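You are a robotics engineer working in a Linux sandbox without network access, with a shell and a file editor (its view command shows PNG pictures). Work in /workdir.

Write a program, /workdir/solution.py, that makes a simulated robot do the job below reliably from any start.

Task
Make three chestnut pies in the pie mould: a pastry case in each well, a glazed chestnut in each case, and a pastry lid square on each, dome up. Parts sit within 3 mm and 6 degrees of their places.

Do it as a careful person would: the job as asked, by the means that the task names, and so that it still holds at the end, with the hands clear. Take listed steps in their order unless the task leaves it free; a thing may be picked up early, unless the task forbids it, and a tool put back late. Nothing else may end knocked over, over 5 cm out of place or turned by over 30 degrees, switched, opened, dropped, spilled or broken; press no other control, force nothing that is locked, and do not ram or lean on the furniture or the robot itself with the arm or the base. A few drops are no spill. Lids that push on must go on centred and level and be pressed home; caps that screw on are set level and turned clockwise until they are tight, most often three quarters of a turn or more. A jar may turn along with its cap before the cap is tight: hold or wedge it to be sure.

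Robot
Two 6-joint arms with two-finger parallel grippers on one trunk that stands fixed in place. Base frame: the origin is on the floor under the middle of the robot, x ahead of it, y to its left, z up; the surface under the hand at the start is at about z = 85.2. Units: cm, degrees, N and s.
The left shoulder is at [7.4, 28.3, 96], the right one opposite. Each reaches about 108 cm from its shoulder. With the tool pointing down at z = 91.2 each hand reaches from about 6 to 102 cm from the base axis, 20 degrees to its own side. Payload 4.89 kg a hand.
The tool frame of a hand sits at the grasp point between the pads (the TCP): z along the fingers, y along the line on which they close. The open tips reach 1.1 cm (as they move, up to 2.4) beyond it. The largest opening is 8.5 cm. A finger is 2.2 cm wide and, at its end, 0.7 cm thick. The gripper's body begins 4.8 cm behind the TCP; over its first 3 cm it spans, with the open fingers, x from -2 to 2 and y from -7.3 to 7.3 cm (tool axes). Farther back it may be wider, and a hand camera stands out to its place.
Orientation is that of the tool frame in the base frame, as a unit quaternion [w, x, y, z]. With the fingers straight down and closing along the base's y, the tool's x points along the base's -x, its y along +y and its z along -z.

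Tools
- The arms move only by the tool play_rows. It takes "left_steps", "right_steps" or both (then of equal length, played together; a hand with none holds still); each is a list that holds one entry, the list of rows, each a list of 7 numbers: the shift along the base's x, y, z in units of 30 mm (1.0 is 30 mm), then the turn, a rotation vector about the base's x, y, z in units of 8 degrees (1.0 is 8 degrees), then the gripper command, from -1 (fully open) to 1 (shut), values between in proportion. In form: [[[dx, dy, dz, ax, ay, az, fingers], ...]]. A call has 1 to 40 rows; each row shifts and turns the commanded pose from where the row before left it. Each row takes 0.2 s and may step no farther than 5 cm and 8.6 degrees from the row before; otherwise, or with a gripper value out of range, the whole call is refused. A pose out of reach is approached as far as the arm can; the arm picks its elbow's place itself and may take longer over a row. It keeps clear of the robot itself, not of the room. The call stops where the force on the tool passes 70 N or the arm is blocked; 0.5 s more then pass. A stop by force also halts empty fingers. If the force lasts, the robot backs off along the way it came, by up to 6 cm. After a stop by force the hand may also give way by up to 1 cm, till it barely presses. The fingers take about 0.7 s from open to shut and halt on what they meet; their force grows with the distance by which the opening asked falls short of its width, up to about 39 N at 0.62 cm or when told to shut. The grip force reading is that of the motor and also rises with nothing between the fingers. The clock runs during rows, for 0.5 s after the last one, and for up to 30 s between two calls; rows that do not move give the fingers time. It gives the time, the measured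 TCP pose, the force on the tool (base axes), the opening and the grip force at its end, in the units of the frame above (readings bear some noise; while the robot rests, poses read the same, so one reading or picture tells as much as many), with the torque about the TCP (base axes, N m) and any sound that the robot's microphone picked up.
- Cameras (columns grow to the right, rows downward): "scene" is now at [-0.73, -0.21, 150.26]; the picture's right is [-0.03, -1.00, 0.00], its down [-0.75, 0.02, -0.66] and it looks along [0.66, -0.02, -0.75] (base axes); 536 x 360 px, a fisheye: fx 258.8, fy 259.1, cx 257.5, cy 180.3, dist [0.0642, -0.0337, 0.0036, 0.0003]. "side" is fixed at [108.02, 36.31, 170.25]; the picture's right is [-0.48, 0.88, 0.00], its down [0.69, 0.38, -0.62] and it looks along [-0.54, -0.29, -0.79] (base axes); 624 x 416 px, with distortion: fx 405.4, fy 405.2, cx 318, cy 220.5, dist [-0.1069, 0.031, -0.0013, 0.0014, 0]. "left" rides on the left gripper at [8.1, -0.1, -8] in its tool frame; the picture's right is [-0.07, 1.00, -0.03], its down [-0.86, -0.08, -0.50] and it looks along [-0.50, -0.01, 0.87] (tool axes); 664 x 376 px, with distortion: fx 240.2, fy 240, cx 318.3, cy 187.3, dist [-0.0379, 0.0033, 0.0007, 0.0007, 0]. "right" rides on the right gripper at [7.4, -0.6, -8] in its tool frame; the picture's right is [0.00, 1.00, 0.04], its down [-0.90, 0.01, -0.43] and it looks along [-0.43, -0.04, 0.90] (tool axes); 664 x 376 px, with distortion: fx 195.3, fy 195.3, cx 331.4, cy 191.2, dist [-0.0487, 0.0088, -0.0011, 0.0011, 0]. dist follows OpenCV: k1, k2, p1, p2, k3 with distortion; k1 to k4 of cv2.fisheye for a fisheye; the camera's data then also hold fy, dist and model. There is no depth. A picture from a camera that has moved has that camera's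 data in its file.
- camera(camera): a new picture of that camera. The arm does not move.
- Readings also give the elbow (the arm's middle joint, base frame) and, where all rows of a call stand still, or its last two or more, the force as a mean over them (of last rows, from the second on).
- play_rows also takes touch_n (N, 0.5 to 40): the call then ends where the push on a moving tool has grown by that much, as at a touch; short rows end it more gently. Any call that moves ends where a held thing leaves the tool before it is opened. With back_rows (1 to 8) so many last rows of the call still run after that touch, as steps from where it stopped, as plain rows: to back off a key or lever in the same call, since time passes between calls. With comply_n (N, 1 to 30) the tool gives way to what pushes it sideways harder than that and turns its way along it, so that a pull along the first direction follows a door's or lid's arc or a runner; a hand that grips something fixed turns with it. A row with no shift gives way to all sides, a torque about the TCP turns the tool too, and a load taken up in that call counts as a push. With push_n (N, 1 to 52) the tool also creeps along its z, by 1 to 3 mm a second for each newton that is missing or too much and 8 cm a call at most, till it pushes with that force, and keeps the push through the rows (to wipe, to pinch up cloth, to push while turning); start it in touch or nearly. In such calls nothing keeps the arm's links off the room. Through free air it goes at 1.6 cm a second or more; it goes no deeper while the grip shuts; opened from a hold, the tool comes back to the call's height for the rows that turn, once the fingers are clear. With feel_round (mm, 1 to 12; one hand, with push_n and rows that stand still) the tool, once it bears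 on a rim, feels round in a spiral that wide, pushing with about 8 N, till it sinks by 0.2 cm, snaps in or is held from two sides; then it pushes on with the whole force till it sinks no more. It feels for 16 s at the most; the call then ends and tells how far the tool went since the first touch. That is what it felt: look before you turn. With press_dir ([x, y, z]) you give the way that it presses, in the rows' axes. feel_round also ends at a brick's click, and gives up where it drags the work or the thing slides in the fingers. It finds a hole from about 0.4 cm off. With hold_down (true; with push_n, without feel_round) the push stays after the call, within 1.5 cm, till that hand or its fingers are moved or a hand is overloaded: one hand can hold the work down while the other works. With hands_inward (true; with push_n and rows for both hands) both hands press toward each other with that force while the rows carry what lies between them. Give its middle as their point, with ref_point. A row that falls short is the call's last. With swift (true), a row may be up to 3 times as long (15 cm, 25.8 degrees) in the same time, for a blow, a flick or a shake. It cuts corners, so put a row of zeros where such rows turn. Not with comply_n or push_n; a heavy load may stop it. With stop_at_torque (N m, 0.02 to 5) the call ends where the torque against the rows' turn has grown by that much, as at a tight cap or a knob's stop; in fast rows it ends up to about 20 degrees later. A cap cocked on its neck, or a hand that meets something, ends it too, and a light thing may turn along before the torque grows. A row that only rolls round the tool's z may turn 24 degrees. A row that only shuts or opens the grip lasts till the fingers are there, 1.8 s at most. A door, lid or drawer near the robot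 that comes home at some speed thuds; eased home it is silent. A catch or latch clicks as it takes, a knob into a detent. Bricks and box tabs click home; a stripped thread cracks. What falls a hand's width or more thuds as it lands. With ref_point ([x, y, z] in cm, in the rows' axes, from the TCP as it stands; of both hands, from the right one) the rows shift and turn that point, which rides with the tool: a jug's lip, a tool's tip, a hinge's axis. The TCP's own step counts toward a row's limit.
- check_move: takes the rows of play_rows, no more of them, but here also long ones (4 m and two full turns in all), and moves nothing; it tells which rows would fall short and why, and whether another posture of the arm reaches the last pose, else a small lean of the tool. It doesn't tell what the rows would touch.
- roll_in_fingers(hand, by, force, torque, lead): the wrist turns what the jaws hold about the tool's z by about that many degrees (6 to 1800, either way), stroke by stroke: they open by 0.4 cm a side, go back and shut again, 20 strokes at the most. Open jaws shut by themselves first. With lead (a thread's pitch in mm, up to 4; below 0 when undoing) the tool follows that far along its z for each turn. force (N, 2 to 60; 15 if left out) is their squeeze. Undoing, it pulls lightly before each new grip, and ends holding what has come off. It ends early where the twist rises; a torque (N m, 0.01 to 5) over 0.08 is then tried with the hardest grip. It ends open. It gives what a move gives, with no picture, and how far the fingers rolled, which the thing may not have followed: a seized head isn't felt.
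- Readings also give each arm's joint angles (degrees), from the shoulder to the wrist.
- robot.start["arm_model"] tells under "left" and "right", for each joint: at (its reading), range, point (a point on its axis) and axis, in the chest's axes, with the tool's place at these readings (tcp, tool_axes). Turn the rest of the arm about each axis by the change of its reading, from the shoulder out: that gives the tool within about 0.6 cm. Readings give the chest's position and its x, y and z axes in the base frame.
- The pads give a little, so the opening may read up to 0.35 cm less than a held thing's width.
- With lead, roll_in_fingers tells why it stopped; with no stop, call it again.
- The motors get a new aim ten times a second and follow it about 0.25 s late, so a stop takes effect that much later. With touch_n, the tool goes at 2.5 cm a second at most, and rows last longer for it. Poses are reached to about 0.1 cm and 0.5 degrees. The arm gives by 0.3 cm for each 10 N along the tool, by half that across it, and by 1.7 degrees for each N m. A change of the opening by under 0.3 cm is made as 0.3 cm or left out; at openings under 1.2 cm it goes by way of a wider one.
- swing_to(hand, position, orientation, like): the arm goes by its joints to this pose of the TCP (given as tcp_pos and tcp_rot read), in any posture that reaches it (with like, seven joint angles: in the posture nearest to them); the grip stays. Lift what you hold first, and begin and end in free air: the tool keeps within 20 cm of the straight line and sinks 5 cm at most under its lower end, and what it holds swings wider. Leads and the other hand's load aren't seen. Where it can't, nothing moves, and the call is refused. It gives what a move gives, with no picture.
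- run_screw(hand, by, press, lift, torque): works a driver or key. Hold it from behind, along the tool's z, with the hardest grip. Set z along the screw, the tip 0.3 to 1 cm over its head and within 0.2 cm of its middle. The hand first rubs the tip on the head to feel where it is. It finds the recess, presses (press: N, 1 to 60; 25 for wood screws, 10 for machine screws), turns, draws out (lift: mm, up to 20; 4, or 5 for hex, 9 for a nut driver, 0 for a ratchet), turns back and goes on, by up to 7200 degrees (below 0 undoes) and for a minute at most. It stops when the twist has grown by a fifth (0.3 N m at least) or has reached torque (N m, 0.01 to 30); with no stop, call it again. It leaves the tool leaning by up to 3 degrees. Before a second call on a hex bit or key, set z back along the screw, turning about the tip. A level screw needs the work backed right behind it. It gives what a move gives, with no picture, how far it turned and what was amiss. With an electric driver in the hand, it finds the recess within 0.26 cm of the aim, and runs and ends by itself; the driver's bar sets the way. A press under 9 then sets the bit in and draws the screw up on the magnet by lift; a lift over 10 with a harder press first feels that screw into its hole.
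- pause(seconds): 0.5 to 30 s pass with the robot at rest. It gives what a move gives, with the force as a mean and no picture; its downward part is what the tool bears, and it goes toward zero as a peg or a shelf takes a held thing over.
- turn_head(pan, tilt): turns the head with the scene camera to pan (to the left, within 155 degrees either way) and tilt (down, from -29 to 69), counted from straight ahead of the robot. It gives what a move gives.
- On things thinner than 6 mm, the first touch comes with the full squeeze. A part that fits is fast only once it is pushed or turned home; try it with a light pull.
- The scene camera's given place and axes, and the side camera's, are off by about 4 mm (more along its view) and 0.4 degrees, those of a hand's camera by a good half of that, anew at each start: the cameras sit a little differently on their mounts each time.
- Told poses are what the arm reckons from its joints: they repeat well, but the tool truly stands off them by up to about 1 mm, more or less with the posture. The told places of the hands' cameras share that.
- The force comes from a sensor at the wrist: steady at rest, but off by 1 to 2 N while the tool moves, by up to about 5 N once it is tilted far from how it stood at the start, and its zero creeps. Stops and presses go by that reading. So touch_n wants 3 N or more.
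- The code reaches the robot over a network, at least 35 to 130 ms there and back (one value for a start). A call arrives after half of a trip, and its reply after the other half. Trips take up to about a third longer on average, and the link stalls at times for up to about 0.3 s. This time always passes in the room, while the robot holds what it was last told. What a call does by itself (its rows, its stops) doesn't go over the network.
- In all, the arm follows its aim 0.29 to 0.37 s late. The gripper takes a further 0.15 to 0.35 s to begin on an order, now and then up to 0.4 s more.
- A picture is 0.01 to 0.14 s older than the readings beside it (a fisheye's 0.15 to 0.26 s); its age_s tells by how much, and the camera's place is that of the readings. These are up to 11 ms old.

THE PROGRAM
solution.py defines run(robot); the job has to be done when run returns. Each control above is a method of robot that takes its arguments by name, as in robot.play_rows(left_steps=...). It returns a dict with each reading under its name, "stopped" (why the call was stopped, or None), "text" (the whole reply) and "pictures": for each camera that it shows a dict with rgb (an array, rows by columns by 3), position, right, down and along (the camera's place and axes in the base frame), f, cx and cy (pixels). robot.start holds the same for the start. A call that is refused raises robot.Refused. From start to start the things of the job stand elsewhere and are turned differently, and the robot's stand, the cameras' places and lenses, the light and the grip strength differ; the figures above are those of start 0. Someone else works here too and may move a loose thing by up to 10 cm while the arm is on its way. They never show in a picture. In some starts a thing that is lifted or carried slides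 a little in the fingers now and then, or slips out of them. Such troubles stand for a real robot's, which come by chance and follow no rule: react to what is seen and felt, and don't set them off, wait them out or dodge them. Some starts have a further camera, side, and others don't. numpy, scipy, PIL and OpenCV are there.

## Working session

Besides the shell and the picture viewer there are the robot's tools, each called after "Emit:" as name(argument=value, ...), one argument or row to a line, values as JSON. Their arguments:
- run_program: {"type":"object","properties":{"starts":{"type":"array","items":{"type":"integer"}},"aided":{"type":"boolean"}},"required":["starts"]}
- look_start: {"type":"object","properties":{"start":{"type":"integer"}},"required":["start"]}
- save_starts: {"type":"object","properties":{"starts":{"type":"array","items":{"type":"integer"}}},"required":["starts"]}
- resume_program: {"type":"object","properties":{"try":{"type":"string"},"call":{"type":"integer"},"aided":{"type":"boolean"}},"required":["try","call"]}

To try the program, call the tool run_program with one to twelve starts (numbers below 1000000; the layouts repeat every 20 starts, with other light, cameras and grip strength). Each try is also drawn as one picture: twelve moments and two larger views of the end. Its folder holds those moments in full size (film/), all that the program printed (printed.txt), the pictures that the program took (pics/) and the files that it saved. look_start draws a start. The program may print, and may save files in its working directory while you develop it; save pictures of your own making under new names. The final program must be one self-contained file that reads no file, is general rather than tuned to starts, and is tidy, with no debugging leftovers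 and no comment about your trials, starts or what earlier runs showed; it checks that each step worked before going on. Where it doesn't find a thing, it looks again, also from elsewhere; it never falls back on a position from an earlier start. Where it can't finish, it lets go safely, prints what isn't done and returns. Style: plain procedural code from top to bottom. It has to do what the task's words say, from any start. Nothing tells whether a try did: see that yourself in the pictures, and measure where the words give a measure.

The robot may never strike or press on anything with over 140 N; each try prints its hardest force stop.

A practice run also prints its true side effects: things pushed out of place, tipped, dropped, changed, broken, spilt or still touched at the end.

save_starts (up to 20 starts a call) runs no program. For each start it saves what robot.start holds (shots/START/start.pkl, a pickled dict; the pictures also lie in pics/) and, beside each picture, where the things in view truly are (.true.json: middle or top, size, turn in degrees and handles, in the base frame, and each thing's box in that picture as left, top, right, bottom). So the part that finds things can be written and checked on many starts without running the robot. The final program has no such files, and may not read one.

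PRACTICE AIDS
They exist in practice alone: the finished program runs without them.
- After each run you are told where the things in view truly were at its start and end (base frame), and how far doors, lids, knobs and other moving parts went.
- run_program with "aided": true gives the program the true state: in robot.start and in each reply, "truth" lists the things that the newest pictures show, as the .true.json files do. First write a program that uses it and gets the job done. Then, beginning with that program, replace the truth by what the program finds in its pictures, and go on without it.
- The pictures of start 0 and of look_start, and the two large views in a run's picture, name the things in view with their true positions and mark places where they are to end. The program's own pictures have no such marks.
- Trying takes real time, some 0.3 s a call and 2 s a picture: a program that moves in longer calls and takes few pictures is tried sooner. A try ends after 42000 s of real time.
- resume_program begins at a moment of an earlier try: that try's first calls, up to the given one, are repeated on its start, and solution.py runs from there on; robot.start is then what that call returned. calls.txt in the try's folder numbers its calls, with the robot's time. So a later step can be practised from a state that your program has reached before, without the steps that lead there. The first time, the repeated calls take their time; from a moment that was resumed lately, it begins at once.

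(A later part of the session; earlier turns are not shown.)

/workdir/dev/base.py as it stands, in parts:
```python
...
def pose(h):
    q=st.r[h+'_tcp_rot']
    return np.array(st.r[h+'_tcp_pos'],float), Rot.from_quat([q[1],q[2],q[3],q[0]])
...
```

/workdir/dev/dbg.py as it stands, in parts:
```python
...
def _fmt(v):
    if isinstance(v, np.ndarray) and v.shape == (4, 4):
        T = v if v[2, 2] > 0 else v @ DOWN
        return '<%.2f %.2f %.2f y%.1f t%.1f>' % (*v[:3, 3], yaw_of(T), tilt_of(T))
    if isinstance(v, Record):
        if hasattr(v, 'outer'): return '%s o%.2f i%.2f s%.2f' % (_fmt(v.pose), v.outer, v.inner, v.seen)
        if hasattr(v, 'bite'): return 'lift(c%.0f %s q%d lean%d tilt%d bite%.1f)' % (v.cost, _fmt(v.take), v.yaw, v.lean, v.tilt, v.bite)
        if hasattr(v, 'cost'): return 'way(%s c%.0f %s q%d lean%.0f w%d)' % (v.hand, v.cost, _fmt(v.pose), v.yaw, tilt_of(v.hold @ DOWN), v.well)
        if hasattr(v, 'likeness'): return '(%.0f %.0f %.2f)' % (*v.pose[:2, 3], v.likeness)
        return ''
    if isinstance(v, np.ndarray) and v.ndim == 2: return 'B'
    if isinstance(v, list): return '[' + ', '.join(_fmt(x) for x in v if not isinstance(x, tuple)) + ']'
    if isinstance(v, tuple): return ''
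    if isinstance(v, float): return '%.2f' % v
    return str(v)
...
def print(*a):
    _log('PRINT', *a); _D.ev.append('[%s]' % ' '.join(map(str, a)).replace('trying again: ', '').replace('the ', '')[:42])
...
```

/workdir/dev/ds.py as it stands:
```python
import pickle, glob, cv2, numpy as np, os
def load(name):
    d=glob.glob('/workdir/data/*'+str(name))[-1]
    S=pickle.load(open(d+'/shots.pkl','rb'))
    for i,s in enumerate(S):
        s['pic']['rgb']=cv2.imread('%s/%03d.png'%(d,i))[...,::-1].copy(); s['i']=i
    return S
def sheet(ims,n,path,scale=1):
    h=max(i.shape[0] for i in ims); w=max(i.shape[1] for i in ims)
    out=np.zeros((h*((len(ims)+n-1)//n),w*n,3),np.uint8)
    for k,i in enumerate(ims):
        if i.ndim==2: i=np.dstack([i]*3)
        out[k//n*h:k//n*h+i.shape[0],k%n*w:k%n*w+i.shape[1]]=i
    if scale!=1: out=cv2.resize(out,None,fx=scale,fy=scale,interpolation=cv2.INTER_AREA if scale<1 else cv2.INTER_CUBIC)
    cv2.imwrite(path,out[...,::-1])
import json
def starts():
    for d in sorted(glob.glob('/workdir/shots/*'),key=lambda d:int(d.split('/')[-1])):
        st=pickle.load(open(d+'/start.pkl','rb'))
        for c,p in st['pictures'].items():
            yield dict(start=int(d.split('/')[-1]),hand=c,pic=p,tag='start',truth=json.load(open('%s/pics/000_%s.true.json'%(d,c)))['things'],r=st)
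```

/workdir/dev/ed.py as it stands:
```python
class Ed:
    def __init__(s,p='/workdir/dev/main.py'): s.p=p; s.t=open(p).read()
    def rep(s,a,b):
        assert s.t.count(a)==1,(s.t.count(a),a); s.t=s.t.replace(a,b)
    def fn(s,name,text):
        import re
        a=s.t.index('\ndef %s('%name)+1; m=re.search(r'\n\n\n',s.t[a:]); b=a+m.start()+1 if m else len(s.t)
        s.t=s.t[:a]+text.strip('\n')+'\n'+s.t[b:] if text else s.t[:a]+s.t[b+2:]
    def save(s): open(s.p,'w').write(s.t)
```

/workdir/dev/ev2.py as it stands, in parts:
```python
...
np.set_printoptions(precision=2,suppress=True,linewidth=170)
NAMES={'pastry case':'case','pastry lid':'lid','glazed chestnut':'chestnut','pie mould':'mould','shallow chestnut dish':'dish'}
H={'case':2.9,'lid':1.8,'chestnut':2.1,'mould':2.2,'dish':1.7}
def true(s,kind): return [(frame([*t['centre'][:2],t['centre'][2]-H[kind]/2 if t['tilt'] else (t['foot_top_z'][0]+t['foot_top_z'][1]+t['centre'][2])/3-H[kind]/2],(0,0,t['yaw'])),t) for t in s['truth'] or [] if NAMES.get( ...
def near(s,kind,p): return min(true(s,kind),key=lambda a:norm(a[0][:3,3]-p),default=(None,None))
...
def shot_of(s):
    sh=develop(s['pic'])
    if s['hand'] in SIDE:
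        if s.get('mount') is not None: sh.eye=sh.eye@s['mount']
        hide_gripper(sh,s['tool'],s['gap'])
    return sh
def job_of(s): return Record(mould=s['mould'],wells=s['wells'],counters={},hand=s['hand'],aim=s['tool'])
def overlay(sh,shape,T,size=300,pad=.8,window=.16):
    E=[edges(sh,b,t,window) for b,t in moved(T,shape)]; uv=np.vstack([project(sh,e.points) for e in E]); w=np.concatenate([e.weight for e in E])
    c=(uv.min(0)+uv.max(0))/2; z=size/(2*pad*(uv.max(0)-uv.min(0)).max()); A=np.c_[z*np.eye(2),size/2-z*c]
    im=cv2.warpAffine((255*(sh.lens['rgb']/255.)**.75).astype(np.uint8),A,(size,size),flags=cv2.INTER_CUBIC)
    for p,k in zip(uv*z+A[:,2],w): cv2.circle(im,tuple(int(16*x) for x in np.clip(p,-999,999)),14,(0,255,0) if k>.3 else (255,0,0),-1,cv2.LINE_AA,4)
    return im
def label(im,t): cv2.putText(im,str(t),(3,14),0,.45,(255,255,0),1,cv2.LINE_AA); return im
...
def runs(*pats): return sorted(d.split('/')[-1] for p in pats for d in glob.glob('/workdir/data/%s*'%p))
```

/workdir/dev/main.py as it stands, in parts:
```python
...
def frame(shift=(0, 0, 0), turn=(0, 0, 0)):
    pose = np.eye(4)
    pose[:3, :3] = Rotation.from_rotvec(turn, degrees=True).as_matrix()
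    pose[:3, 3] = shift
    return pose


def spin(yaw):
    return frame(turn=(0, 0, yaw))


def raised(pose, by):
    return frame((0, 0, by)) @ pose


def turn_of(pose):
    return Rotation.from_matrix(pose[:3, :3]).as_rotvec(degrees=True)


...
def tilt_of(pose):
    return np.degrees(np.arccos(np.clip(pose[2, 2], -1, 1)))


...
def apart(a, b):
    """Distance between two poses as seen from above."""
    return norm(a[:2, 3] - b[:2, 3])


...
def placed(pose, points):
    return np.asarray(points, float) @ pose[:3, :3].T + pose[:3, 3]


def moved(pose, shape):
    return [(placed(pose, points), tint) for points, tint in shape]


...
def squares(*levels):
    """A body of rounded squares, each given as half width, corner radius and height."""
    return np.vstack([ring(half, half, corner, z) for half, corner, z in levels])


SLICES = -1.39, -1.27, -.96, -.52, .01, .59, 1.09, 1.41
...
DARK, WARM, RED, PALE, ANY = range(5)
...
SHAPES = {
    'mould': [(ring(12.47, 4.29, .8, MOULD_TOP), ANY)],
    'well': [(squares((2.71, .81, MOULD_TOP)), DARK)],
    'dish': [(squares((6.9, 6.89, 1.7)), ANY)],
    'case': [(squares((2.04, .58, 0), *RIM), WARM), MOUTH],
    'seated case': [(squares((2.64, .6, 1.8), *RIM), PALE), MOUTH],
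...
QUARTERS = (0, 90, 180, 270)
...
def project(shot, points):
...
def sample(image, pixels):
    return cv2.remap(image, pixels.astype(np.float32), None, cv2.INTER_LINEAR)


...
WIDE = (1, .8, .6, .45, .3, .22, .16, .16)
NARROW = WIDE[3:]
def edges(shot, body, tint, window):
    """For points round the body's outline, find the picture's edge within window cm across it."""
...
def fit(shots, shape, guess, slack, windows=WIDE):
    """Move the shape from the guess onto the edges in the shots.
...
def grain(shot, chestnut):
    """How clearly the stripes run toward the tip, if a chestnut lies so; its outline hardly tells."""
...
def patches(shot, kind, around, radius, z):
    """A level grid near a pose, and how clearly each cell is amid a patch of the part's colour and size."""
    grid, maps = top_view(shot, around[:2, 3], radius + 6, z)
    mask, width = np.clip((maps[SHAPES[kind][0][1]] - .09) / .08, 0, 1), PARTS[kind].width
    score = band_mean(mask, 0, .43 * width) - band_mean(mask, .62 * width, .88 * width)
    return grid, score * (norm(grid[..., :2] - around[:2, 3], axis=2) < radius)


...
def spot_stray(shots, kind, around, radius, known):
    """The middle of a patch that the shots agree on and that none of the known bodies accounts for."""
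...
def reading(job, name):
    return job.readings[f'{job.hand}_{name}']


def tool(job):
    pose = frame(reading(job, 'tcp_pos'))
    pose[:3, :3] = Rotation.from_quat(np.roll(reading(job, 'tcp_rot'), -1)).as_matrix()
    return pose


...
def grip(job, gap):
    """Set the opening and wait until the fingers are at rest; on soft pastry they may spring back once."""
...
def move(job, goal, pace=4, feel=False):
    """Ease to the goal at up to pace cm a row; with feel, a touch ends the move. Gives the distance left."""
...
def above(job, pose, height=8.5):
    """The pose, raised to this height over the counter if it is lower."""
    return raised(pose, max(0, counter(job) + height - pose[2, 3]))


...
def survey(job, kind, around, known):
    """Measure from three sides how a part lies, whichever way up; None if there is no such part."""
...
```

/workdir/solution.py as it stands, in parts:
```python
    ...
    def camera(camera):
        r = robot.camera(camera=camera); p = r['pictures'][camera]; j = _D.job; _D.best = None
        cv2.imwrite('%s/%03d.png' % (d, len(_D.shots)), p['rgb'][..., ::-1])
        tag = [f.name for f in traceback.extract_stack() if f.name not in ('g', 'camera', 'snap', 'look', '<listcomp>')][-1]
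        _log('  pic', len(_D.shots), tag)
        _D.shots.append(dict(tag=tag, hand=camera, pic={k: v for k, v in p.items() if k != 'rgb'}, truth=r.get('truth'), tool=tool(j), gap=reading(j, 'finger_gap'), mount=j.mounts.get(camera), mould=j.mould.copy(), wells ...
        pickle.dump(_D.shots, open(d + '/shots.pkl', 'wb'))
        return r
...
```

```bash
cd /workdir/dev; cat > t35.py <<'E'
# patches that set off pastry surveys
from ev2 import *; import sys
ims=[]
for n in runs(*sys.argv[1:]):
    S=load(n); last=None
    for i,s in enumerate(S):
        if 'survey' not in s or s['survey'][0]=='chestnut': continue
        kind,at,known=s['survey']
        if last is not None and apart(at,last)<3: continue
        last=at; b=S[i-3]; sh=shot_of(b); d=min([apart(T,at) for T,_ in true(b,kind)]+[99])
        u=project(sh,at[:3,3]); A=np.c_[.75*np.eye(2),75-.75*u]; im=cv2.warpAffine(b['pic']['rgb'],A,(150,150)); cv2.circle(im,(75,75),3,(0,255,0))
        g,sc=patches(sh,kind,at,1,at[2,3]); px=project(sh,placed(at,[squares((.5,.4,0),(1,.9,0))]))
        print(len(ims),n[-3:],i,kind,'d%.0f'%d,'score %.2f'%sc.max(),np.array([np.median(sample(m,px)) for m in sh.maps[:3]]))
        ims.append(label(im,len(ims)))
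sheet(ims,8,'/workdir/v/a.png')
E
python t35.py 028 029 030 031
```

```text
0 306 3 lid d0 score 1.00 [0.31 0.29 0.01]
1 312 3 lid d0 score 0.80 [ 0.08  0.24 -0.03]
2 312 12 lid d13 score 0.69 [1.18 0.29 0.06]
3 312 19 lid d14 score 0.55 [0.94 0.23 0.05]
4 310 3 lid d1 score 0.37 [ 0.    0.22 -0.01]
5 310 7 lid d14 score 0.33 [0.6  0.13 0.06]
6 400 11 case d10 score 0.40 [ 0.34  0.25 -0.01]
7 400 16 case d14 score 0.66 [0.15 0.26 0.01]
8 400 20 case d13 score 0.40 [0.69 0.14 0.02]
9 400 25 case d20 score 1.00 [0.19 0.26 0.01]
10 400 29 case d1 score 0.91 [ 0.27  0.27 -0.05]
11 400 33 case d4 score 0.76 [ 0.05  0.28 -0.06]
12 400 41 case d29 score 1.00 [0.15 0.28 0.02]
13 400 46 case d14 score 1.00 [0.16 0.27 0.02]
14 400 127 lid d1 score 1.00 [0.87 0.35 0.05]
15 405 11 case d0 score 0.91 [ 0.03  0.2  -0.04]
16 405 15 case d8 score 0.90 [ 0.03  0.2  -0.03]
17 405 26 case d14 score 0.61 [0.72 0.17 0.13]
18 405 103 lid d0 score 0.89 [ 0.08  0.21 -0.03]
19 405 107 lid d14 score 0.55 [0.75 0.17 0.12]
20 405 114 lid d2 score 0.96 [ 0.04  0.19 -0.05]
21 405 120 lid d3 score 0.99 [ 0.19  0.21 -0.04]
22 405 126 lid d1 score 0.88 [-0.01  0.2  -0.03]
23 414 11 case d1 score 0.76 [0.37 0.28 0.04]
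24 414 30 case d28 score 0.83 [ 0.13  0.28 -0.02]
25 414 34 case d14 score 0.81 [ 0.06  0.28 -0.01]
26 414 41 case d1 score 0.98 [-0.1   0.21  0.01]
27 418 21 case d3 score 0.58 [0.57 0.26 0.02]
28 418 137 lid d14 score 0.36 [0.7  0.15 0.1 ]
29 418 227 lid d11 score 0.35 [0.66 0.16 0.09]
30 418 232 lid d14 score 0.42 [0.46 0.25 0.08]
31 418 239 lid d13 score 0.34 [0.74 0.16 0.1 ]
32 418 321 lid d10 score 0.33 [0.68 0.15 0.08]
33 418 326 lid d14 score 0.33 [0.79 0.14 0.08]
```

View /workdir/v/a.png

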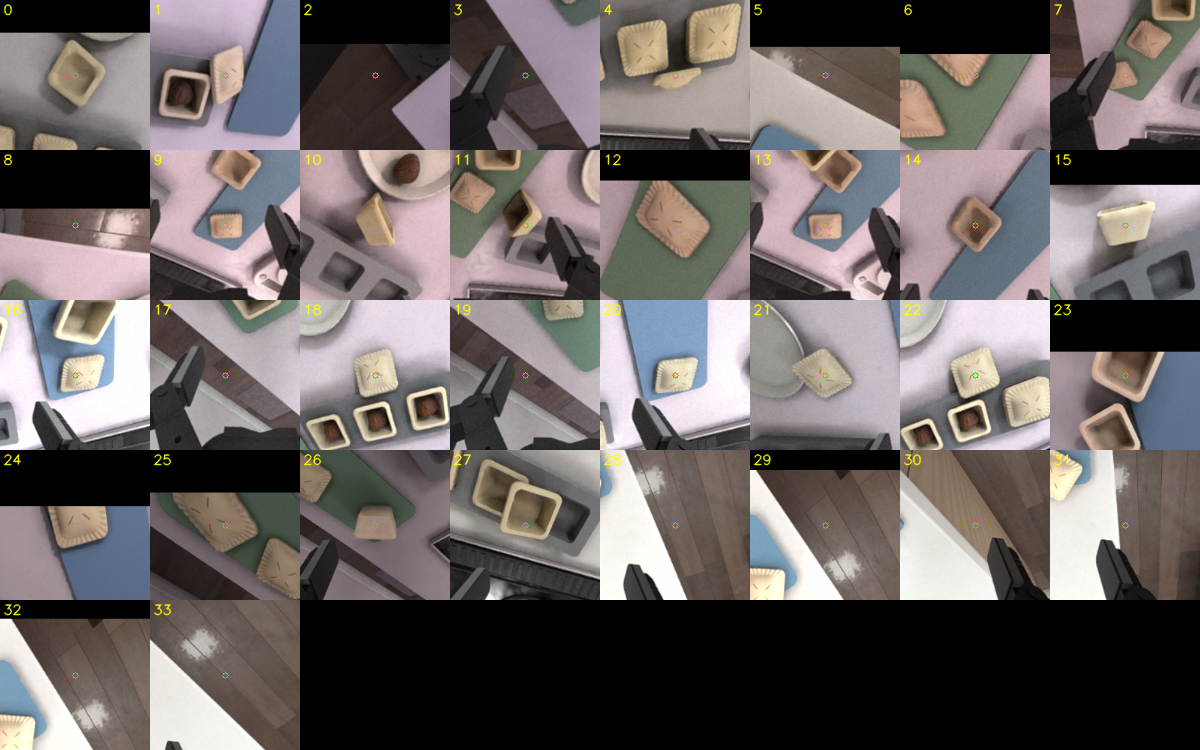

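```bash
cd /workdir/dev; cat > t36.py <<'E'
# refine the chestnut's shape from tangent planes in survey and top views
from ev2 import *; import sys
from scipy.optimize import least_squares
D=[]
for n in runs('031'):
    S=load(n)
    for i,s in enumerate(S):
        if 'survey' not in s or s['survey'][0]!='chestnut': continue
        at=s['survey'][1]; c=[near(q,'chestnut',at[:3,3]) for q in S[i-2:i+1]]; T,t=min((x for x in c if x[1]),key=lambda x:apart(x[0],at))
        M=[m for q in S[i-3:i+1] for m in true(q,'mould')]; dz=s['mould'][2,3]-M[0][0][2,3] if M else 0
        shots=[shot_of(q) for q in S[i-3:i+1]]
        for sh in shots: sh.lens={k:v for k,v in sh.lens.items() if k!='rgb'}; sh.maps=[m if k in(0,2) else None for k,m in enumerate(sh.maps)]
        D.append(Record(n=n,i=i,T=raised(T,dz),t=t,shots=shots))
    del S
print(len(D))
Y=np.array(SLICES); A=np.radians(np.arange(0,360,15))
def body(p):
    half,mid,up,low=p[:32].reshape(4,8)[:,:,None]; y=Y.copy(); y[0]+=p[32]; y[-1]+=p[33]
    z=mid+np.sin(A)*np.where(A<np.pi,up,low)
    return np.dstack([half*np.cos(A),y[:,None]+0*A,np.maximum(0,z)]).reshape(-1,3)
h=np.array((.61, 1.02, 1.36, 1.5, 1.46, 1.19, .8, .33)); p0=np.r_[h,np.full(8,.81),.85*h,.79*h,0,0]; p=p0.copy()
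C=frame((0,0,1.05))
for it in range(4):
    shape=[(body(p)-(0,0,1.05),RED)]; N=[];H=[];W=[]
    for d in D:
        if d.t['tilt']==0: f=fit(d.shots,shape,d.T@C,(.3,.3,.04,0,0,1),NARROW)
        else:
            if it==0 or it==2:
                G=[fit(d.shots[1:],shape,frame(d.t['centre'])@spin(a)@frame(turn=(sg*d.t['tilt'],0,0)),(.3,.3,.3,0,0,0) if 0 else (.3,.3,.3,6,20,20),NARROW) for a in range(0,360,45) for sg in (1,-1)]
                d.P=max(G,key=lambda g:g.outer-.003*abs(tilt_of(g.pose)-d.t['tilt'])).pose
            f=fit(d.shots,shape,d.P,(.3,.3,.3,3,3,3),NARROW); d.P=f.pose
            if it==3: print(d.t['tilt'],'%.0f %.2f'%(tilt_of(f.pose),f.outer),f.pose[2,:3],end=' | ')
        for sh in d.shots:
            e=edges(sh,placed(f.pose,shape[0][0]),RED,.22); m=norm(e.slope,axis=1); n=(e.slope/m[:,None])@f.pose[:3,:3]
            N+=[n]; H+=[np.sum(n*placed(C@inv(f.pose),e.points),1)+e.miss/m]; W+=[e.weight*e.seen]
    N,H,W=map(np.concatenate,(N,H,W)); k=W>.3; N,H=N[k],H[k]
    def res(q): return np.r_[((N@body(q).T).max(1)-H),.4*(q-p0),1.5*np.diff((q-p0)[:32].reshape(4,8),2).ravel()]
    r0=res(p)[:len(H)]; p=least_squares(res,p,loss='soft_l1',f_scale=.05,max_nfev=12).x
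    print(it,len(H),r0.std().round(3),res(p)[:len(H)].std().round(3))
print(p[:32].reshape(4,8),p[32:]); q=p[:32].reshape(4,8); print('top',q[1]+q[2],'bottom',q[1]-q[3]); np.save('/tmp/nh.npy',np.c_[N,H])
E
timeout 570 python t36.py
```

```text
53
0 10115 0.033 0.032
1 10109 0.032 0.032
2 10107 0.032 0.032
146 147 0.94 [-0.15 -0.52 -0.84] | 146 147 0.99 [-0.08 -0.54 -0.84] | 154 158 0.98 [-0.19 -0.32 -0.93] | 154 148 0.98 [ 0.46 -0.27 -0.85] | 146 146 0.97 [-0.1  -0.55 -0.83] | 149 147 0.77 [ 0.05 -0.53 -0.84] | 148 147 0.76 [ 0.03 -0.54 -0.84] | 148 146 0.77 [ 0.01 -0.56 -0.83] | 148 147 0.80 [ 0.03 -0.54 -0.84] | 148 147 0.76 [-0.01 -0.54 -0.84] | 146 148 0.97 [-0.14 -0.51 -0.85] | 154 148 0.98 [ 0.47 -0.25 -0.85] | 67 57 0.79 [-0.1   0.83  0.54] | 85 85 0.70 [-0.33 -0.94  0.09] | 85 85 0.69 [-0.31 -0.95  0.08] | 53 51 0.96 [ 0.57 -0.52  0.63] | 53 50 0.96 [ 0.56 -0.53  0.64] | 154 159 0.86 [-0.18 -0.31 -0.93] | 66 67 0.80 [0.06 0.92 0.39] | 72 73 0.78 [0.06 0.95 0.3 ] | 3 10114 0.032 0.032
[[0.5  0.95 1.34 1.48 1.44 1.18 0.78 0.34]
 [0.78 0.8  0.81 0.83 0.84 0.84 0.84 0.83]
 [0.52 0.87 1.16 1.24 1.16 0.92 0.61 0.25]
 [0.43 0.8  1.12 1.25 1.23 1.   0.66 0.26]] [ 0.01 -0.02]
top [1.29 1.67 1.97 2.07 2.   1.77 1.45 1.08] bottom [ 0.35 -0.   -0.31 -0.42 -0.39 -0.16  0.18  0.57]
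```

```bash
cd /workdir/dev; cat > t37.py <<'E'
# chestnut surveys: upright against any pose
from ev2 import *; import sys
ims=[]; rows=[]
for n in runs(*sys.argv[1:]):
    S=load(n); last=None
    for i,s in enumerate(S):
        if 'survey' not in s or s['survey'][0]!='chestnut': continue
        kind,at,known=s['survey']; c=[near(q,'chestnut',at[:3,3]) for q in S[i-2:i+1]]; T,t=min((x for x in c if x[1]),key=lambda x:apart(x[0],at))
        if last is not None and apart(T,last)<.3: continue
        last=T; shots=[shot_of(q) for q in S[i-2:i+1]]; z=s['mould'][2,3]
        middle=spot_stray(shots,kind,raised(at,z-at[2,3]),2,known); centre=frame((0,0,1.04)); shape=moved(inv(centre),SHAPES[kind]); slack=(1,1,1,25,25,25)
        FINE=(.3,.22,.16,.16,.12,.12)
        def best(G,slack):
            rough=sorted((fit(shots,shape,g,slack,WIDE[:5]) for g in G),key=quality)
            return max((fit(shots,shape,f.pose,slack,FINE) for f in rough[-12:]),key=quality)
        u=best([middle@spin(y) for y in range(0,360,30)],(1,1,1,0,0,25))
        f=best([frame(u.pose[:3,3])@spin(a)@frame(turn=(0,b,0))@spin(y) for a in range(0,360,60) for b in range(30,151,30) for y in QUARTERS],slack)
        rows.append([t['tilt'],tilt_of(f.pose),u.outer,f.outer,f.outer-u.outer,u.pose[2,3]-1.04-z,np.mean([grain(sh,u.pose@inv(centre)) for sh in shots])])
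        if (t['tilt']>100 or len(ims)<3) and len(ims)<24: ims+=[label(overlay(sh,shape,u.pose,150,.7),t['tilt']) for sh in shots]
np.set_printoptions(threshold=9999); print(np.array(sorted(rows)))
sheet(ims,6,'/workdir/v/a.png')
E
timeout 570 python t37.py 031
```

```text
[[  0.     8.43   0.93   0.97   0.04   0.62   0.39]
 [  0.     9.16   0.94   0.98   0.05   0.59   0.39]
 [  0.     9.33   0.92   0.97   0.05  -0.01   0.39]
 [  0.     9.35   0.94   0.98   0.04   0.6    0.41]
 [  0.     9.37   0.92   0.96   0.05   1.79   0.4 ]
 [  0.     9.43   0.93   0.97   0.04   0.46   0.33]
 [  0.     9.54   0.94   0.98   0.04   0.6    0.36]
 [  0.     9.58   0.94   0.98   0.03   0.46   0.39]
 [  0.     9.72   0.93   0.96   0.03   0.57   0.35]
 [  0.     9.76   0.92   0.97   0.05   0.49   0.43]
 [  0.     9.77   0.93   0.98   0.05  -0.     0.41]
 [  0.     9.8    0.94   0.98   0.03   0.47   0.37]
 [  0.    10.12   0.93   0.98   0.05   0.49   0.36]
 [  0.    10.2    0.88   0.91   0.03   0.53   0.35]
 [  0.    10.44   0.93   0.98   0.05  -0.03   0.43]
 [  0.    10.52   0.93   0.98   0.05   0.46   0.34]
 [  0.    10.59   0.9    0.95   0.04   0.5    0.41]
 [  0.    10.64   0.93   0.98   0.05   0.48   0.41]
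 [  0.    10.69   0.81   0.85   0.04  -0.01   0.42]
 [  0.    10.8    0.8    0.82   0.02   0.51   0.38]
 [  0.    10.98   0.93   0.97   0.05   0.52   0.39]
 [  0.    11.46   0.9    0.96   0.06   0.5    0.39]
 [  0.    12.14   0.77   0.8    0.03   0.52   0.41]
 [  0.    13.06   0.92   0.97   0.04   0.5    0.38]
 [  0.   168.56   0.76   0.81   0.04   0.49   0.48]
 [  0.   169.47   0.9    0.96   0.06   0.47   0.38]
 [  0.   169.66   0.92   0.97   0.05  -0.03   0.36]
 [  0.   170.13   0.77   0.81   0.05   0.54   0.42]
 [  0.   170.63   0.94   0.98   0.04  -0.05   0.37]
 [  0.   170.89   0.94   0.98   0.04   0.61   0.35]
 [  0.   170.99   0.93   0.97   0.04   0.59   0.38]
 [  0.   171.07   0.94   0.98   0.04   0.56   0.43]
 [  0.   172.95   0.81   0.84   0.03   0.43   0.33]
 [ 53.    52.4    0.56   0.9    0.34   0.98   0.2 ]
 [ 66.    70.48   0.64   0.95   0.31   1.04   0.17]
 [ 67.    61.17   0.62   0.96   0.34   0.93   0.18]
 [ 72.    76.67   0.64   0.94   0.3    1.09   0.17]
 [ 85.    87.72   0.51   0.76   0.25   0.43   0.25]
 [146.   146.28   0.73   0.96   0.23   0.28   0.26]
 [146.   146.91   0.76   0.97   0.22   0.25   0.21]
 [146.   147.93   0.66   0.94   0.28   0.26   0.29]
 [146.   147.94   0.66   0.97   0.31   0.8    0.24]
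 [148.   145.08   0.59   0.78   0.2    0.37   0.2 ]
 [149.   146.02   0.59   0.76   0.18   0.37   0.19]
 [154.   144.99   0.71   0.96   0.25   0.2    0.29]
 [154.   159.44   0.68   0.87   0.19   0.28   0.3 ]
 [154.   159.6    0.84   0.97   0.14   0.25   0.37]]
```

View /workdir/v/a.png

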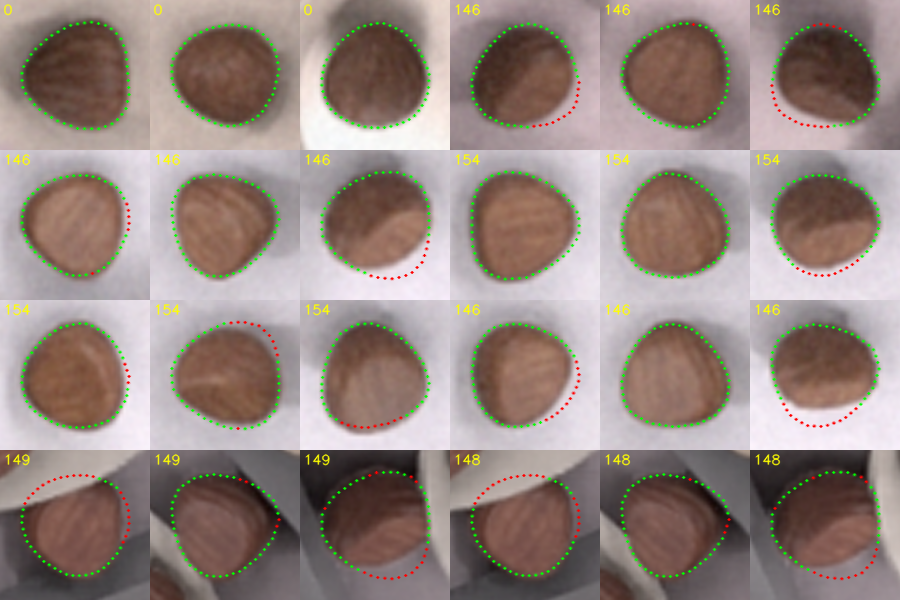

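```bash
cd /workdir/dev; cat > t38.py <<'E'
from ev2 import *; import sys
rows=[]
for n in runs('031'):
    S=load(n); last=None
    for i,s in enumerate(S):
        if 'survey' not in s or s['survey'][0]!='chestnut': continue
        kind,at,known=s['survey']; c=[near(q,'chestnut',at[:3,3]) for q in S[i-2:i+1]]; T,t=min((x for x in c if x[1]),key=lambda x:apart(x[0],at))
        if t['tilt'] or (last is not None and apart(T,last)<.3): continue
        M=[m for q in S[i-3:i+1] for m in true(q,'mould')]; T=raised(T,s['mould'][2,3]-M[0][0][2,3] if M else 0)
        last=T; shots=[shot_of(q) for q in S[i-3:i+1]]; centre=frame((0,0,.81)); shape=moved(inv(centre),SHAPES[kind])
        f=fit(shots,shape,T@centre,(1,1,1,25,25,25),(.3,.22,.16,.16,.16,.16,.12,.12,.12,.12)); d=inv(T@centre)@f.pose
        rows.append([*d[:3,3],*turn_of(d),f.outer])
A=np.array(rows); print(len(A),np.median(A,0),A.std(0))
E
python t38.py
```

```text
31 [ 0.01 -0.01 -0.    0.27  9.56 -0.04  0.97] [0.04 0.05 0.02 1.14 1.   0.96 0.06]
```

```bash
cd /workdir/dev; python - <<'E'
from ev2 import *
from scipy.optimize import least_squares
X=np.load('/tmp/nh.npy'); N,H=X[:,:3],X[:,3]
A=np.radians(np.arange(0,360,15))
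def body(p):
    half=p[:8,None]; y=np.array(SLICES); y[0]+=p[12]; y[-1]+=p[13]
    P=placed(frame((p[14],0,p[8]),(0,p[9],0)),np.dstack([half*np.cos(A),y[:,None]+0*A,half*np.sin(A)*p[10]]))
    return np.maximum(P,(-9,-9,0)).reshape(-1,3)
p0=np.r_[.61, 1.02, 1.36, 1.5, 1.46, 1.19, .8, .33,.81,9.5,.84,0,0,0,0]
res=lambda q:np.r_[(N@body(q).T).max(1)-H,.01*(q-p0)]
p=least_squares(res,p0,loss='soft_l1',f_scale=.05).x; print(p.round(3).tolist(),res(p0).std(),res(p).std()); B=body(p); print(B.min(0),B.max(0))
E
```

```text
[0.491, 0.983, 1.344, 1.489, 1.445, 1.168, 0.774, 0.328, 0.825, 6.399, 0.833, -0.0, 0.003, -0.023, 0.002] 0.030938947040092916 0.029677641114770666
[-1.48 -1.39  0.  ] [1.48 1.39 2.06]
```

```bash
cd /workdir/dev; python - <<'E'
from ed import *
e=Ed()
e.fn('skin','''
def skin(places, angles):
    """Points on a chestnut, at these places along y (toward its tip) and at these angles round y."""
    angle, y = np.meshgrid(np.radians(angles), places)
    half = np.interp(y, SLICES, (.56, 1, 1.35, 1.5, 1.45, 1.18, .79, .33))
    points = np.dstack([half * np.cos(angle), y, .83 * half * np.sin(angle)])
    return np.maximum(placed(frame((0, 0, .82), (0, 9, 0)), points), (-np.inf, -np.inf, 0))
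''')
e.save()
E
cat > t39.py <<'E'
# pastry surveys
from ev2 import *; import sys, time
last={}
_fit=main.fit; fits=[]
def fit2(*a): f=_fit(*a); fits.append(f); return f
main.fit=fit2
for n in runs(*sys.argv[1:]):
    S=load(n); prev=None
    for i,s in enumerate(S):
        if 'survey' not in s or s['survey'][0]=='chestnut' or i>230: continue
        kind,at,known=s['survey']
        if prev is not None and apart(at,prev)<3: continue
        prev=at; shots=iter([shot_of(q) for q in S[i-2:i+1]]); main.look=lambda *a,**k:next(shots); fits.clear(); t0=time.time()
        P=survey(job_of(s),kind,at,known)
        if not fits: print(n[-3:],i,'no patch'); continue
        f=max(fits[-12:],key=quality); d,t=min(((norm(t['centre']-f.pose[:3,3]),t) for q in S[i-2:i+1] for t in q['truth']),key=lambda x:x[0])
        print(n[-3:],i,kind,P is not None,'t%.0f o%.2f i%.2f s%.2f'%(tilt_of(f.pose),f.outer,f.inner,f.seen),'|',t['name'][-4:],t['tilt'],'d%.1f'%d,'%.0fs'%(time.time()-t0))
E
(timeout 560 python t37.py 031 > /tmp/o37.txt &  timeout 560 python t39.py 028 029 030 031; wait); awk 'NR<3 || NR>22' /tmp/o37.txt
```

```text
306 3 lid True t180 o0.84 i0.31 s1.00 |  lid 180 d0.2 3s
312 3 lid True t37 o0.70 i0.94 s1.00 |  lid 37 d0.1 3s
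312 12 no patch
312 19 no patch
310 3 lid True t64 o0.56 i0.92 s1.00 |  lid 64 d0.0 3s
310 7 lid False t67 o0.02 i0.48 s1.00 |  lid 0 d17.3 3s
400 11 case False t153 o0.52 i0.52 s1.00 |  lid 0 d0.4 1s
400 16 case True t153 o0.58 i0.58 s1.00 |  lid 0 d0.5 1s
400 20 no patch
400 25 case False t154 o0.49 i0.49 s1.00 |  lid 0 d0.6 2s
400 29 case True t76 o0.80 i0.75 s1.00 | case 76 d0.2 2s
400 33 case True t75 o0.83 i0.56 s0.92 | case 76 d0.1 2s
400 41 case True t155 o0.57 i0.57 s1.00 |  lid 0 d0.5 2s
400 46 case False t154 o0.48 i0.48 s1.00 |  lid 0 d0.5 2s
400 127 lid True t153 o0.95 i0.20 s1.00 |  lid 153 d0.1 3s
405 11 case True t76 o0.88 i0.73 s1.00 | case 76 d0.1 2s
405 15 case False t151 o0.53 i0.53 s1.00 |  lid 0 d0.6 2s
405 26 case False t176 o0.16 i0.16 s1.00 | case 0 d17.9 2s
405 103 lid True t26 o0.84 i0.87 s1.00 |  lid 26 d0.0 3s
405 107 lid False t137 o0.01 i0.29 s1.00 |  lid 0 d17.1 3s
405 114 lid True t0 o0.90 i0.89 s1.00 |  lid 0 d0.1 3s
405 120 lid True t15 o0.92 i0.89 s1.00 |  lid 15 d0.1 3s
405 126 lid True t28 o0.81 i0.86 s1.00 |  lid 29 d0.1 3s
414 11 case True t0 o0.79 i0.95 s1.00 | case 0 d0.1 2s
414 30 case False t154 o0.51 i0.51 s1.00 |  lid 0 d0.5 2s
414 34 case True t153 o0.59 i0.59 s1.00 |  lid 0 d0.5 2s
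414 41 case True t76 o0.94 i0.94 s1.00 | case 76 d0.2 2s
418 21 case True t22 o0.70 i0.98 s0.95 | case 22 d0.1 2s
418 137 no patch
418 227 lid False t99 o0.12 i0.22 s0.98 |  lid 0 d13.4 3s
[[  0.     0.17   0.97   0.96  -0.     0.58   0.32]
 [  0.     0.53   0.98   0.98   0.     0.01   0.39]
 [  0.     3.06   0.97   0.97   0.     0.48   0.36]
 [  0.     4.06   0.97   0.97   0.     0.53   0.38]
 [  0.     4.41   0.96   0.96   0.01   0.5    0.38]
 [  0.   176.76   0.81   0.82   0.01   0.49   0.43]
 [  0.   177.07   0.98   0.98   0.01   0.61   0.4 ]
 [  0.   177.1    0.8    0.8    0.01   0.54   0.37]
 [  0.   178.29   0.98   0.98   0.    -0.03   0.36]
 [  0.   178.55   0.97   0.97   0.     0.63   0.37]
 [  0.   178.59   0.98   0.98   0.     0.47   0.4 ]
 [  0.   178.6    0.98   0.98   0.     0.62   0.37]
 [  0.   179.96   0.97   0.97  -0.     0.47   0.32]
 [ 53.    52.88   0.57   0.94   0.38   0.79   0.1 ]
 [ 66.    66.68   0.64   0.98   0.33   1.04   0.16]
 [ 67.    65.07   0.63   0.97   0.33   0.97   0.13]
 [ 72.    73.23   0.65   0.97   0.32   1.1    0.15]
 [ 85.    86.39   0.52   0.8    0.28   0.47   0.26]
 [146.   145.37   0.75   0.98   0.23   0.28   0.21]
 [146.   145.69   0.75   0.98   0.23   0.26   0.3 ]
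 [146.   147.08   0.68   0.95   0.27   0.23   0.26]
 [146.   147.13   0.69   0.98   0.3    0.77   0.22]
 [148.   144.88   0.58   0.79   0.22   0.39   0.19]
 [149.   145.28   0.59   0.78   0.19   0.37   0.17]
 [154.   151.78   0.76   0.97   0.21   0.26   0.37]
 [154.   154.44   0.68   0.88   0.19   0.28   0.26]
 [154.   154.59   0.82   0.98   0.16   0.23   0.28]]
```

```bash
cd /workdir; f=runs/031_start400/log.txt; for n in $(grep -n "(t7[56] true t76" $f | cut -d: -f1); do sed -n "$n,$((n+8))p" $f | cut -c1-175; echo; done; f=runs/031_start414/log.txt;  for n in $(grep -n "(t7[56] true t76" $f | cut -d: -f1); do sed -n "$n,$((n+13))p" $f | sed 's/stopped in row//; s/(left hand).*\[/[/' | cut -c1-175; done; grep -n -B3 -A8 "check  -> False" $f | head -30 | cut -c1-170
```

```text
297    survey [56.32  4.53 87.59] (t76 true t76 d0.2)
297 SET_UPRIGHT  case <56.43 3.13 87.24 y94.4 t75.6> [B]
297    plan_lift lift(c2 <56.19 6.02 89.27 y-85.4 t15.6> q180 lean60 tilt0 bite0.7)
309    grip 6.60 6.6 0.1 [-1.6, -0.9, 0.4] <56.00 7.39 94.05 y-85.7 t15.6> err [-0.05  0.03 -0.03]
317    grip 5.00 5.07 3.4 [-1.2, -1.1, 2.6] <56.12 6.04 89.36 y-85.3 t15.6> err [-0.07  0.02  0.09]
332    STOP stopped in row 6 (left hand): the force on the tool changed by as much [-2.4, 1.2, -0.7] <36.62 -1.68 89.24 y-38.0 t59.9> 5.07 2.9
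334    grip 6.60 6.63 0.0 [-2.5, 1.4, -0.4] <36.62 -1.68 89.24 y-38.0 t59.9> err [-0.    0.08  0.13]
335 BRING  case [(79 36 0.80), (37 -8 0.21), (52 1 1.00), (37 -2 1.00)]
340   pic 30 bring

356    survey [46.25 -4.15 87.56] (t75 true t76 d0.1)
356 SET_UPRIGHT  case <47.56 -3.66 87.18 y-159.6 t74.9> [B, B]
356    plan_lift lift(c2 <44.87 -4.69 89.25 y20.6 t14.9> q180 lean60 tilt0 bite0.7)
363    grip 6.60 6.63 0.0 [-0.5, 0.3, -0.5] <43.72 -5.22 94.11 y20.8 t15.0> err [ 0.04 -0.05  0.03]
370    grip 5.00 5.13 2.9 [-0.6, 0.8, 1.5] <44.86 -4.77 89.31 y20.3 t15.0> err [-0.01 -0.08  0.06]
384    STOP stopped in row 6 (left hand): the force on the tool changed by as much [-3.9, -2.0, 0.6] <62.14 17.21 88.87 y39.2 t60.2> 5.13 2.3
387    grip 6.60 6.6 0.1 [-4.2, -2.0, 0.7] <62.13 17.20 88.88 y39.2 t60.2> err [ 0.01 -0.06  0.42]
388 BRING  case [(79 36 0.80), (37 -8 0.21), (52 1 1.00), (36 -1 1.00), (62 17 1.00)]
396   pic 34 bring

390    survey [ 76.79 -20.45  86.99] (t76 true t76 d0.2)
390 SET_UPRIGHT  case <75.68 -19.60 86.63 y-37.2 t75.7> [B, B, B]
390    plan_lift lift(c9 <77.30 -20.84 88.63 y-37.2 t19.3> q0 lean-20 tilt75 bite0.7)
398    grip 6.60 6.64 0.2 [0.7, 1.3, 0.5] <76.00 -19.85 93.34 y-37.3 t19.2> err [ 0.01 -0.01 -0.01]
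406    STOP  1 [0.8, 0.4, 1.8] <77.33 -20.88 88.67 y-37.3 t19.2> 4.91 4.4
407    grip 5.00 4.91 4.5 [0.8, 0.6, 1.0] <77.33 -20.87 88.67 y-37.3 t19.2> err [ 0.03 -0.03  0.04]
420    STOP  16 [1.3, 0.5, 0.6] <64.08 19.42 89.74 y-14.0 t20.0> 4.91 3.7
421    STOP  5 [0.8, 0.6, 0.2] <64.03 19.39 89.42 y-14.0 t20.3> 4.91 4.3
423    STOP  5 [0.7, 0.7, -0.1] <63.93 19.48 89.29 y-14.0 t20.1> 4.91 3.6
424    STOP  4 [0.4, 0.4, -0.1] <63.86 19.48 89.17 y-14.0 t20.1> 4.91 3.5
426    STOP  5 [0.4, 0.6, 0.6] <63.61 19.52 89.07 y-14.0 t20.1> 4.91 4.2
428    STOP  5 [0.8, 0.6, 0.3] <63.32 19.63 88.99 y-14.0 t20.1> 4.91 3.8
429    STOP  5 [0.4, 0.5, 1.5] <63.15 19.69 88.90 y-14.0 t19.7> 4.91 4.2
431    grip 6.60 6.61 0.0 [0.7, 1.0, 0.4] <63.14 19.67 88.81 y-14.0 t19.7> err [ 1.86 -0.43  0.71]
100-208   pic 21 inspect
101-208    track True <71.75 0.64 83.96 y-87.0 t0.0> o0.77 i0.87 s1.00
102-208    inspect ('case', 0) None  84.14 y-86.9 t4.9> o0.94 i0.89 s1.00 TRUE [-0.01 -0.07 -0.05  0.02  0.  ]
103:208    check  -> False
104-208 BRING  case [(74 -20 0.66), (44 23 0.21), (56 23 1.00), (71 9 2.00)]
105-210   pic 22 bring
106-210    spot_parts case -> [<71.42 9.03 84.20 y3.3 t5.1> o0.88 i0.93 s1.00, <71.70 0.75 84.47 y2.5 t0.8> o0.70 i0.95 s1.00]
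107-210    spot_parts chestnut -> [<60.10 4.88 84.77 y-107.9 t0.0> o0.92 i0.92 s0.65]
108-210    spot_parts lid -> [<71.36 8.82 86.15 y3.0 t3.9> o0.87 i0.24 s1.00]
109-210    stray None
110-212   pic 23 inspect
111-212    track True <71.76 0.65 83.99 y-87.0 t0.0> o0.78 i0.88 s1.00
112-212    inspect ('case', 0) None 94 84.16 y3.0 t4.8> o0.94 i0.89 s1.00 TRUE [-0.01 -0.07 -0.05  0.03  0.  ]
113:212    check  -> False
114-212 PICK  case way(left c5 <71.42 9.03 84.20 y3.3 t5.1> q270 lean5 w0) 
115-217   pic 24 pick
116-220    grip 6.60 6.64 0.0 [0.9, 0.2, 0.4] <71.22 8.91 90.64 y-86.8 t3.1> err [ 0.01 -0.    0.01]
117-226    grip 5.00 5.11 2.8 [1.3, 0.5, 2.7] <71.23 9.10 88.48 y-87.1 t5.0> err [-0.   -0.01  0.03]
118-226    pick  -> True
119-226 PLACE  case way(left c5 <71.42 9.03 84.20 y3.3 t5.1> q270 lean5 w0)
120-232   pic 25 place
121-232    in_hand <0.16 -0.01 -0.49 y-0.1 t1.0>  o0.93 i0.83 s0.66 5.08 2.1
```

```bash
cd /workdir; awk '$2>325 && $2<341' runs/031_start400/calls.txt; cat > dev/e40.py <<'E'

def run(robot):
    job = Record(robot=robot, readings=dict(robot.start), hand='left', parked=False, gap=5.0, taken_at=None, counters={'left': 85.2}, mould=frame((60, 10, 85.2)))
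    job.aim = tool(job); ims = []
    def see(tag):
        r = robot.camera(camera='left'); ims.append(r['pictures']['left']['rgb'][:, 100:560])
        t = min((t for t in r['truth'] if t['name'] == 'pastry case'), key=lambda t: norm(t['centre'] - tool(job)[:3, 3]), default=None)
        print(tag, t and (t['centre'], t['tilt']), tool(job)[:3, 3].round(1), reading(job, 'finger_gap'))
    see('held'); grip(job, 6.6); see('open'); move(job, job.aim @ frame((0, 0, -2.5)), pace=1); see('back'); move(job, above(job, job.aim), pace=2); see('up')
    cv2.imwrite('/workdir/v/a.png', cv2.resize(np.hstack(ims), None, fx=.65, fy=.65)[..., ::-1])
E
cat dev/main.py dev/e40.py > solution.py
```

```text
152 329.4 s play_rows
153 331.5 s play_rows
154 332.9 s play_rows
155 333.9 s play_rows
156 335.4 s play_rows
157 336.9 s play_rows
158 340.1 s play_rows
159 340.1 s camera
```

Emit:
resume_program(
  try="031_start400",
  call=153,
  aided=true,
)

```text
start 400: the program ran to its end; ended at 337 s after 8 calls; force stops 0; side effects: none; picture: runs/032_start400/film.png
truly, at the start (base frame, cm): pie mould middle [61.5, -2.7, 86.3], turned 35.0 degrees; pastry case middle [79.7, 35.4, 86.7], turned -47.0 degrees; glazed chestnut middle [52.4, 9.7, 86.8], turned 168.0 degrees; pastry lid middle [77.1, 16.1, 86.7], turned 85.0 degrees; pastry case middle [61.2, 16.4, 86.7], turned 159.0 degrees; glazed chestnut middle [51.1, 16.3, 86.8], turned 10.0 degrees; pastry lid middle [39.0, -8.6, 86.7], turned 106.0 degrees; pastry case middle [35.5, -0.9, 87.3], turned 52.0 degrees; glazed chestnut middle [46.2, 13.3, 86.8], turned -117.0 degrees; pastry lid middle [41.4, -18.1, 86.7], turned 159.0 degrees; shallow chestnut dish middle [49.4, 12.3, 86.0],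 turned 28.0 degrees; green board middle [40.1, -8.9, 85.5], turned 21.0 degrees; blue board middle [71.1, 22.1, 85.5], turned 50.0 degrees
truly, at the end (base frame, cm): pie mould middle [61.5, -2.7, 86.3], turned 35.0 degrees; pastry case middle [79.7, 35.4, 86.7], turned -47.0 degrees; glazed chestnut middle [52.4, 9.7, 86.8], turned 168.0 degrees; pastry lid middle [77.1, 16.1, 86.7], turned 85.0 degrees; pastry case middle [35.6, -0.9, 87.3], turned -128.0 degrees; glazed chestnut middle [51.1, 16.3, 86.8], turned 10.0 degrees; pastry lid middle [39.2, -8.8, 86.7], turned 107.0 degrees; pastry case middle [46.3, -4.2, 87.6], turned 111.0 degrees; glazed chestnut middle [46.2, 13.3, 86.8], turned -117.0 degrees; pastry lid middle [65.3, 18.9, 86.3], turned -38.0 degrees; green board middle [40.5, -9.2, 85.5], turned 21.0 degrees; shallow chestnut dish middle [49.4, 12.3, 86.0], turned 28.0 degrees; blue board middle [71.1, 22.1, 85.5], turned 50.0 degrees
truly, parts that move: scale power button slides from 0 (shut) to 2 (open) mm: -0 at the start, -0 to -0 on the way, -0 at the end; scale tare button slides from 0 (shut) to 2 (open) mm: -0 at the start, -0 to -0 on the way, -0 at the end
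held ([35.6, -0.9, 87.3], 0) [36.6 -1.7 89.2] 5.07
open ([35.6, -0.9, 87.3], 0) [36.6 -1.7 89.2] 6.63
back ([35.6, -0.9, 87.3], 0) [38.3 -3.1 90.5] 6.63
up ([35.6, -0.9, 87.3], 0) [38.3 -3.1 93.7] 6.63
```

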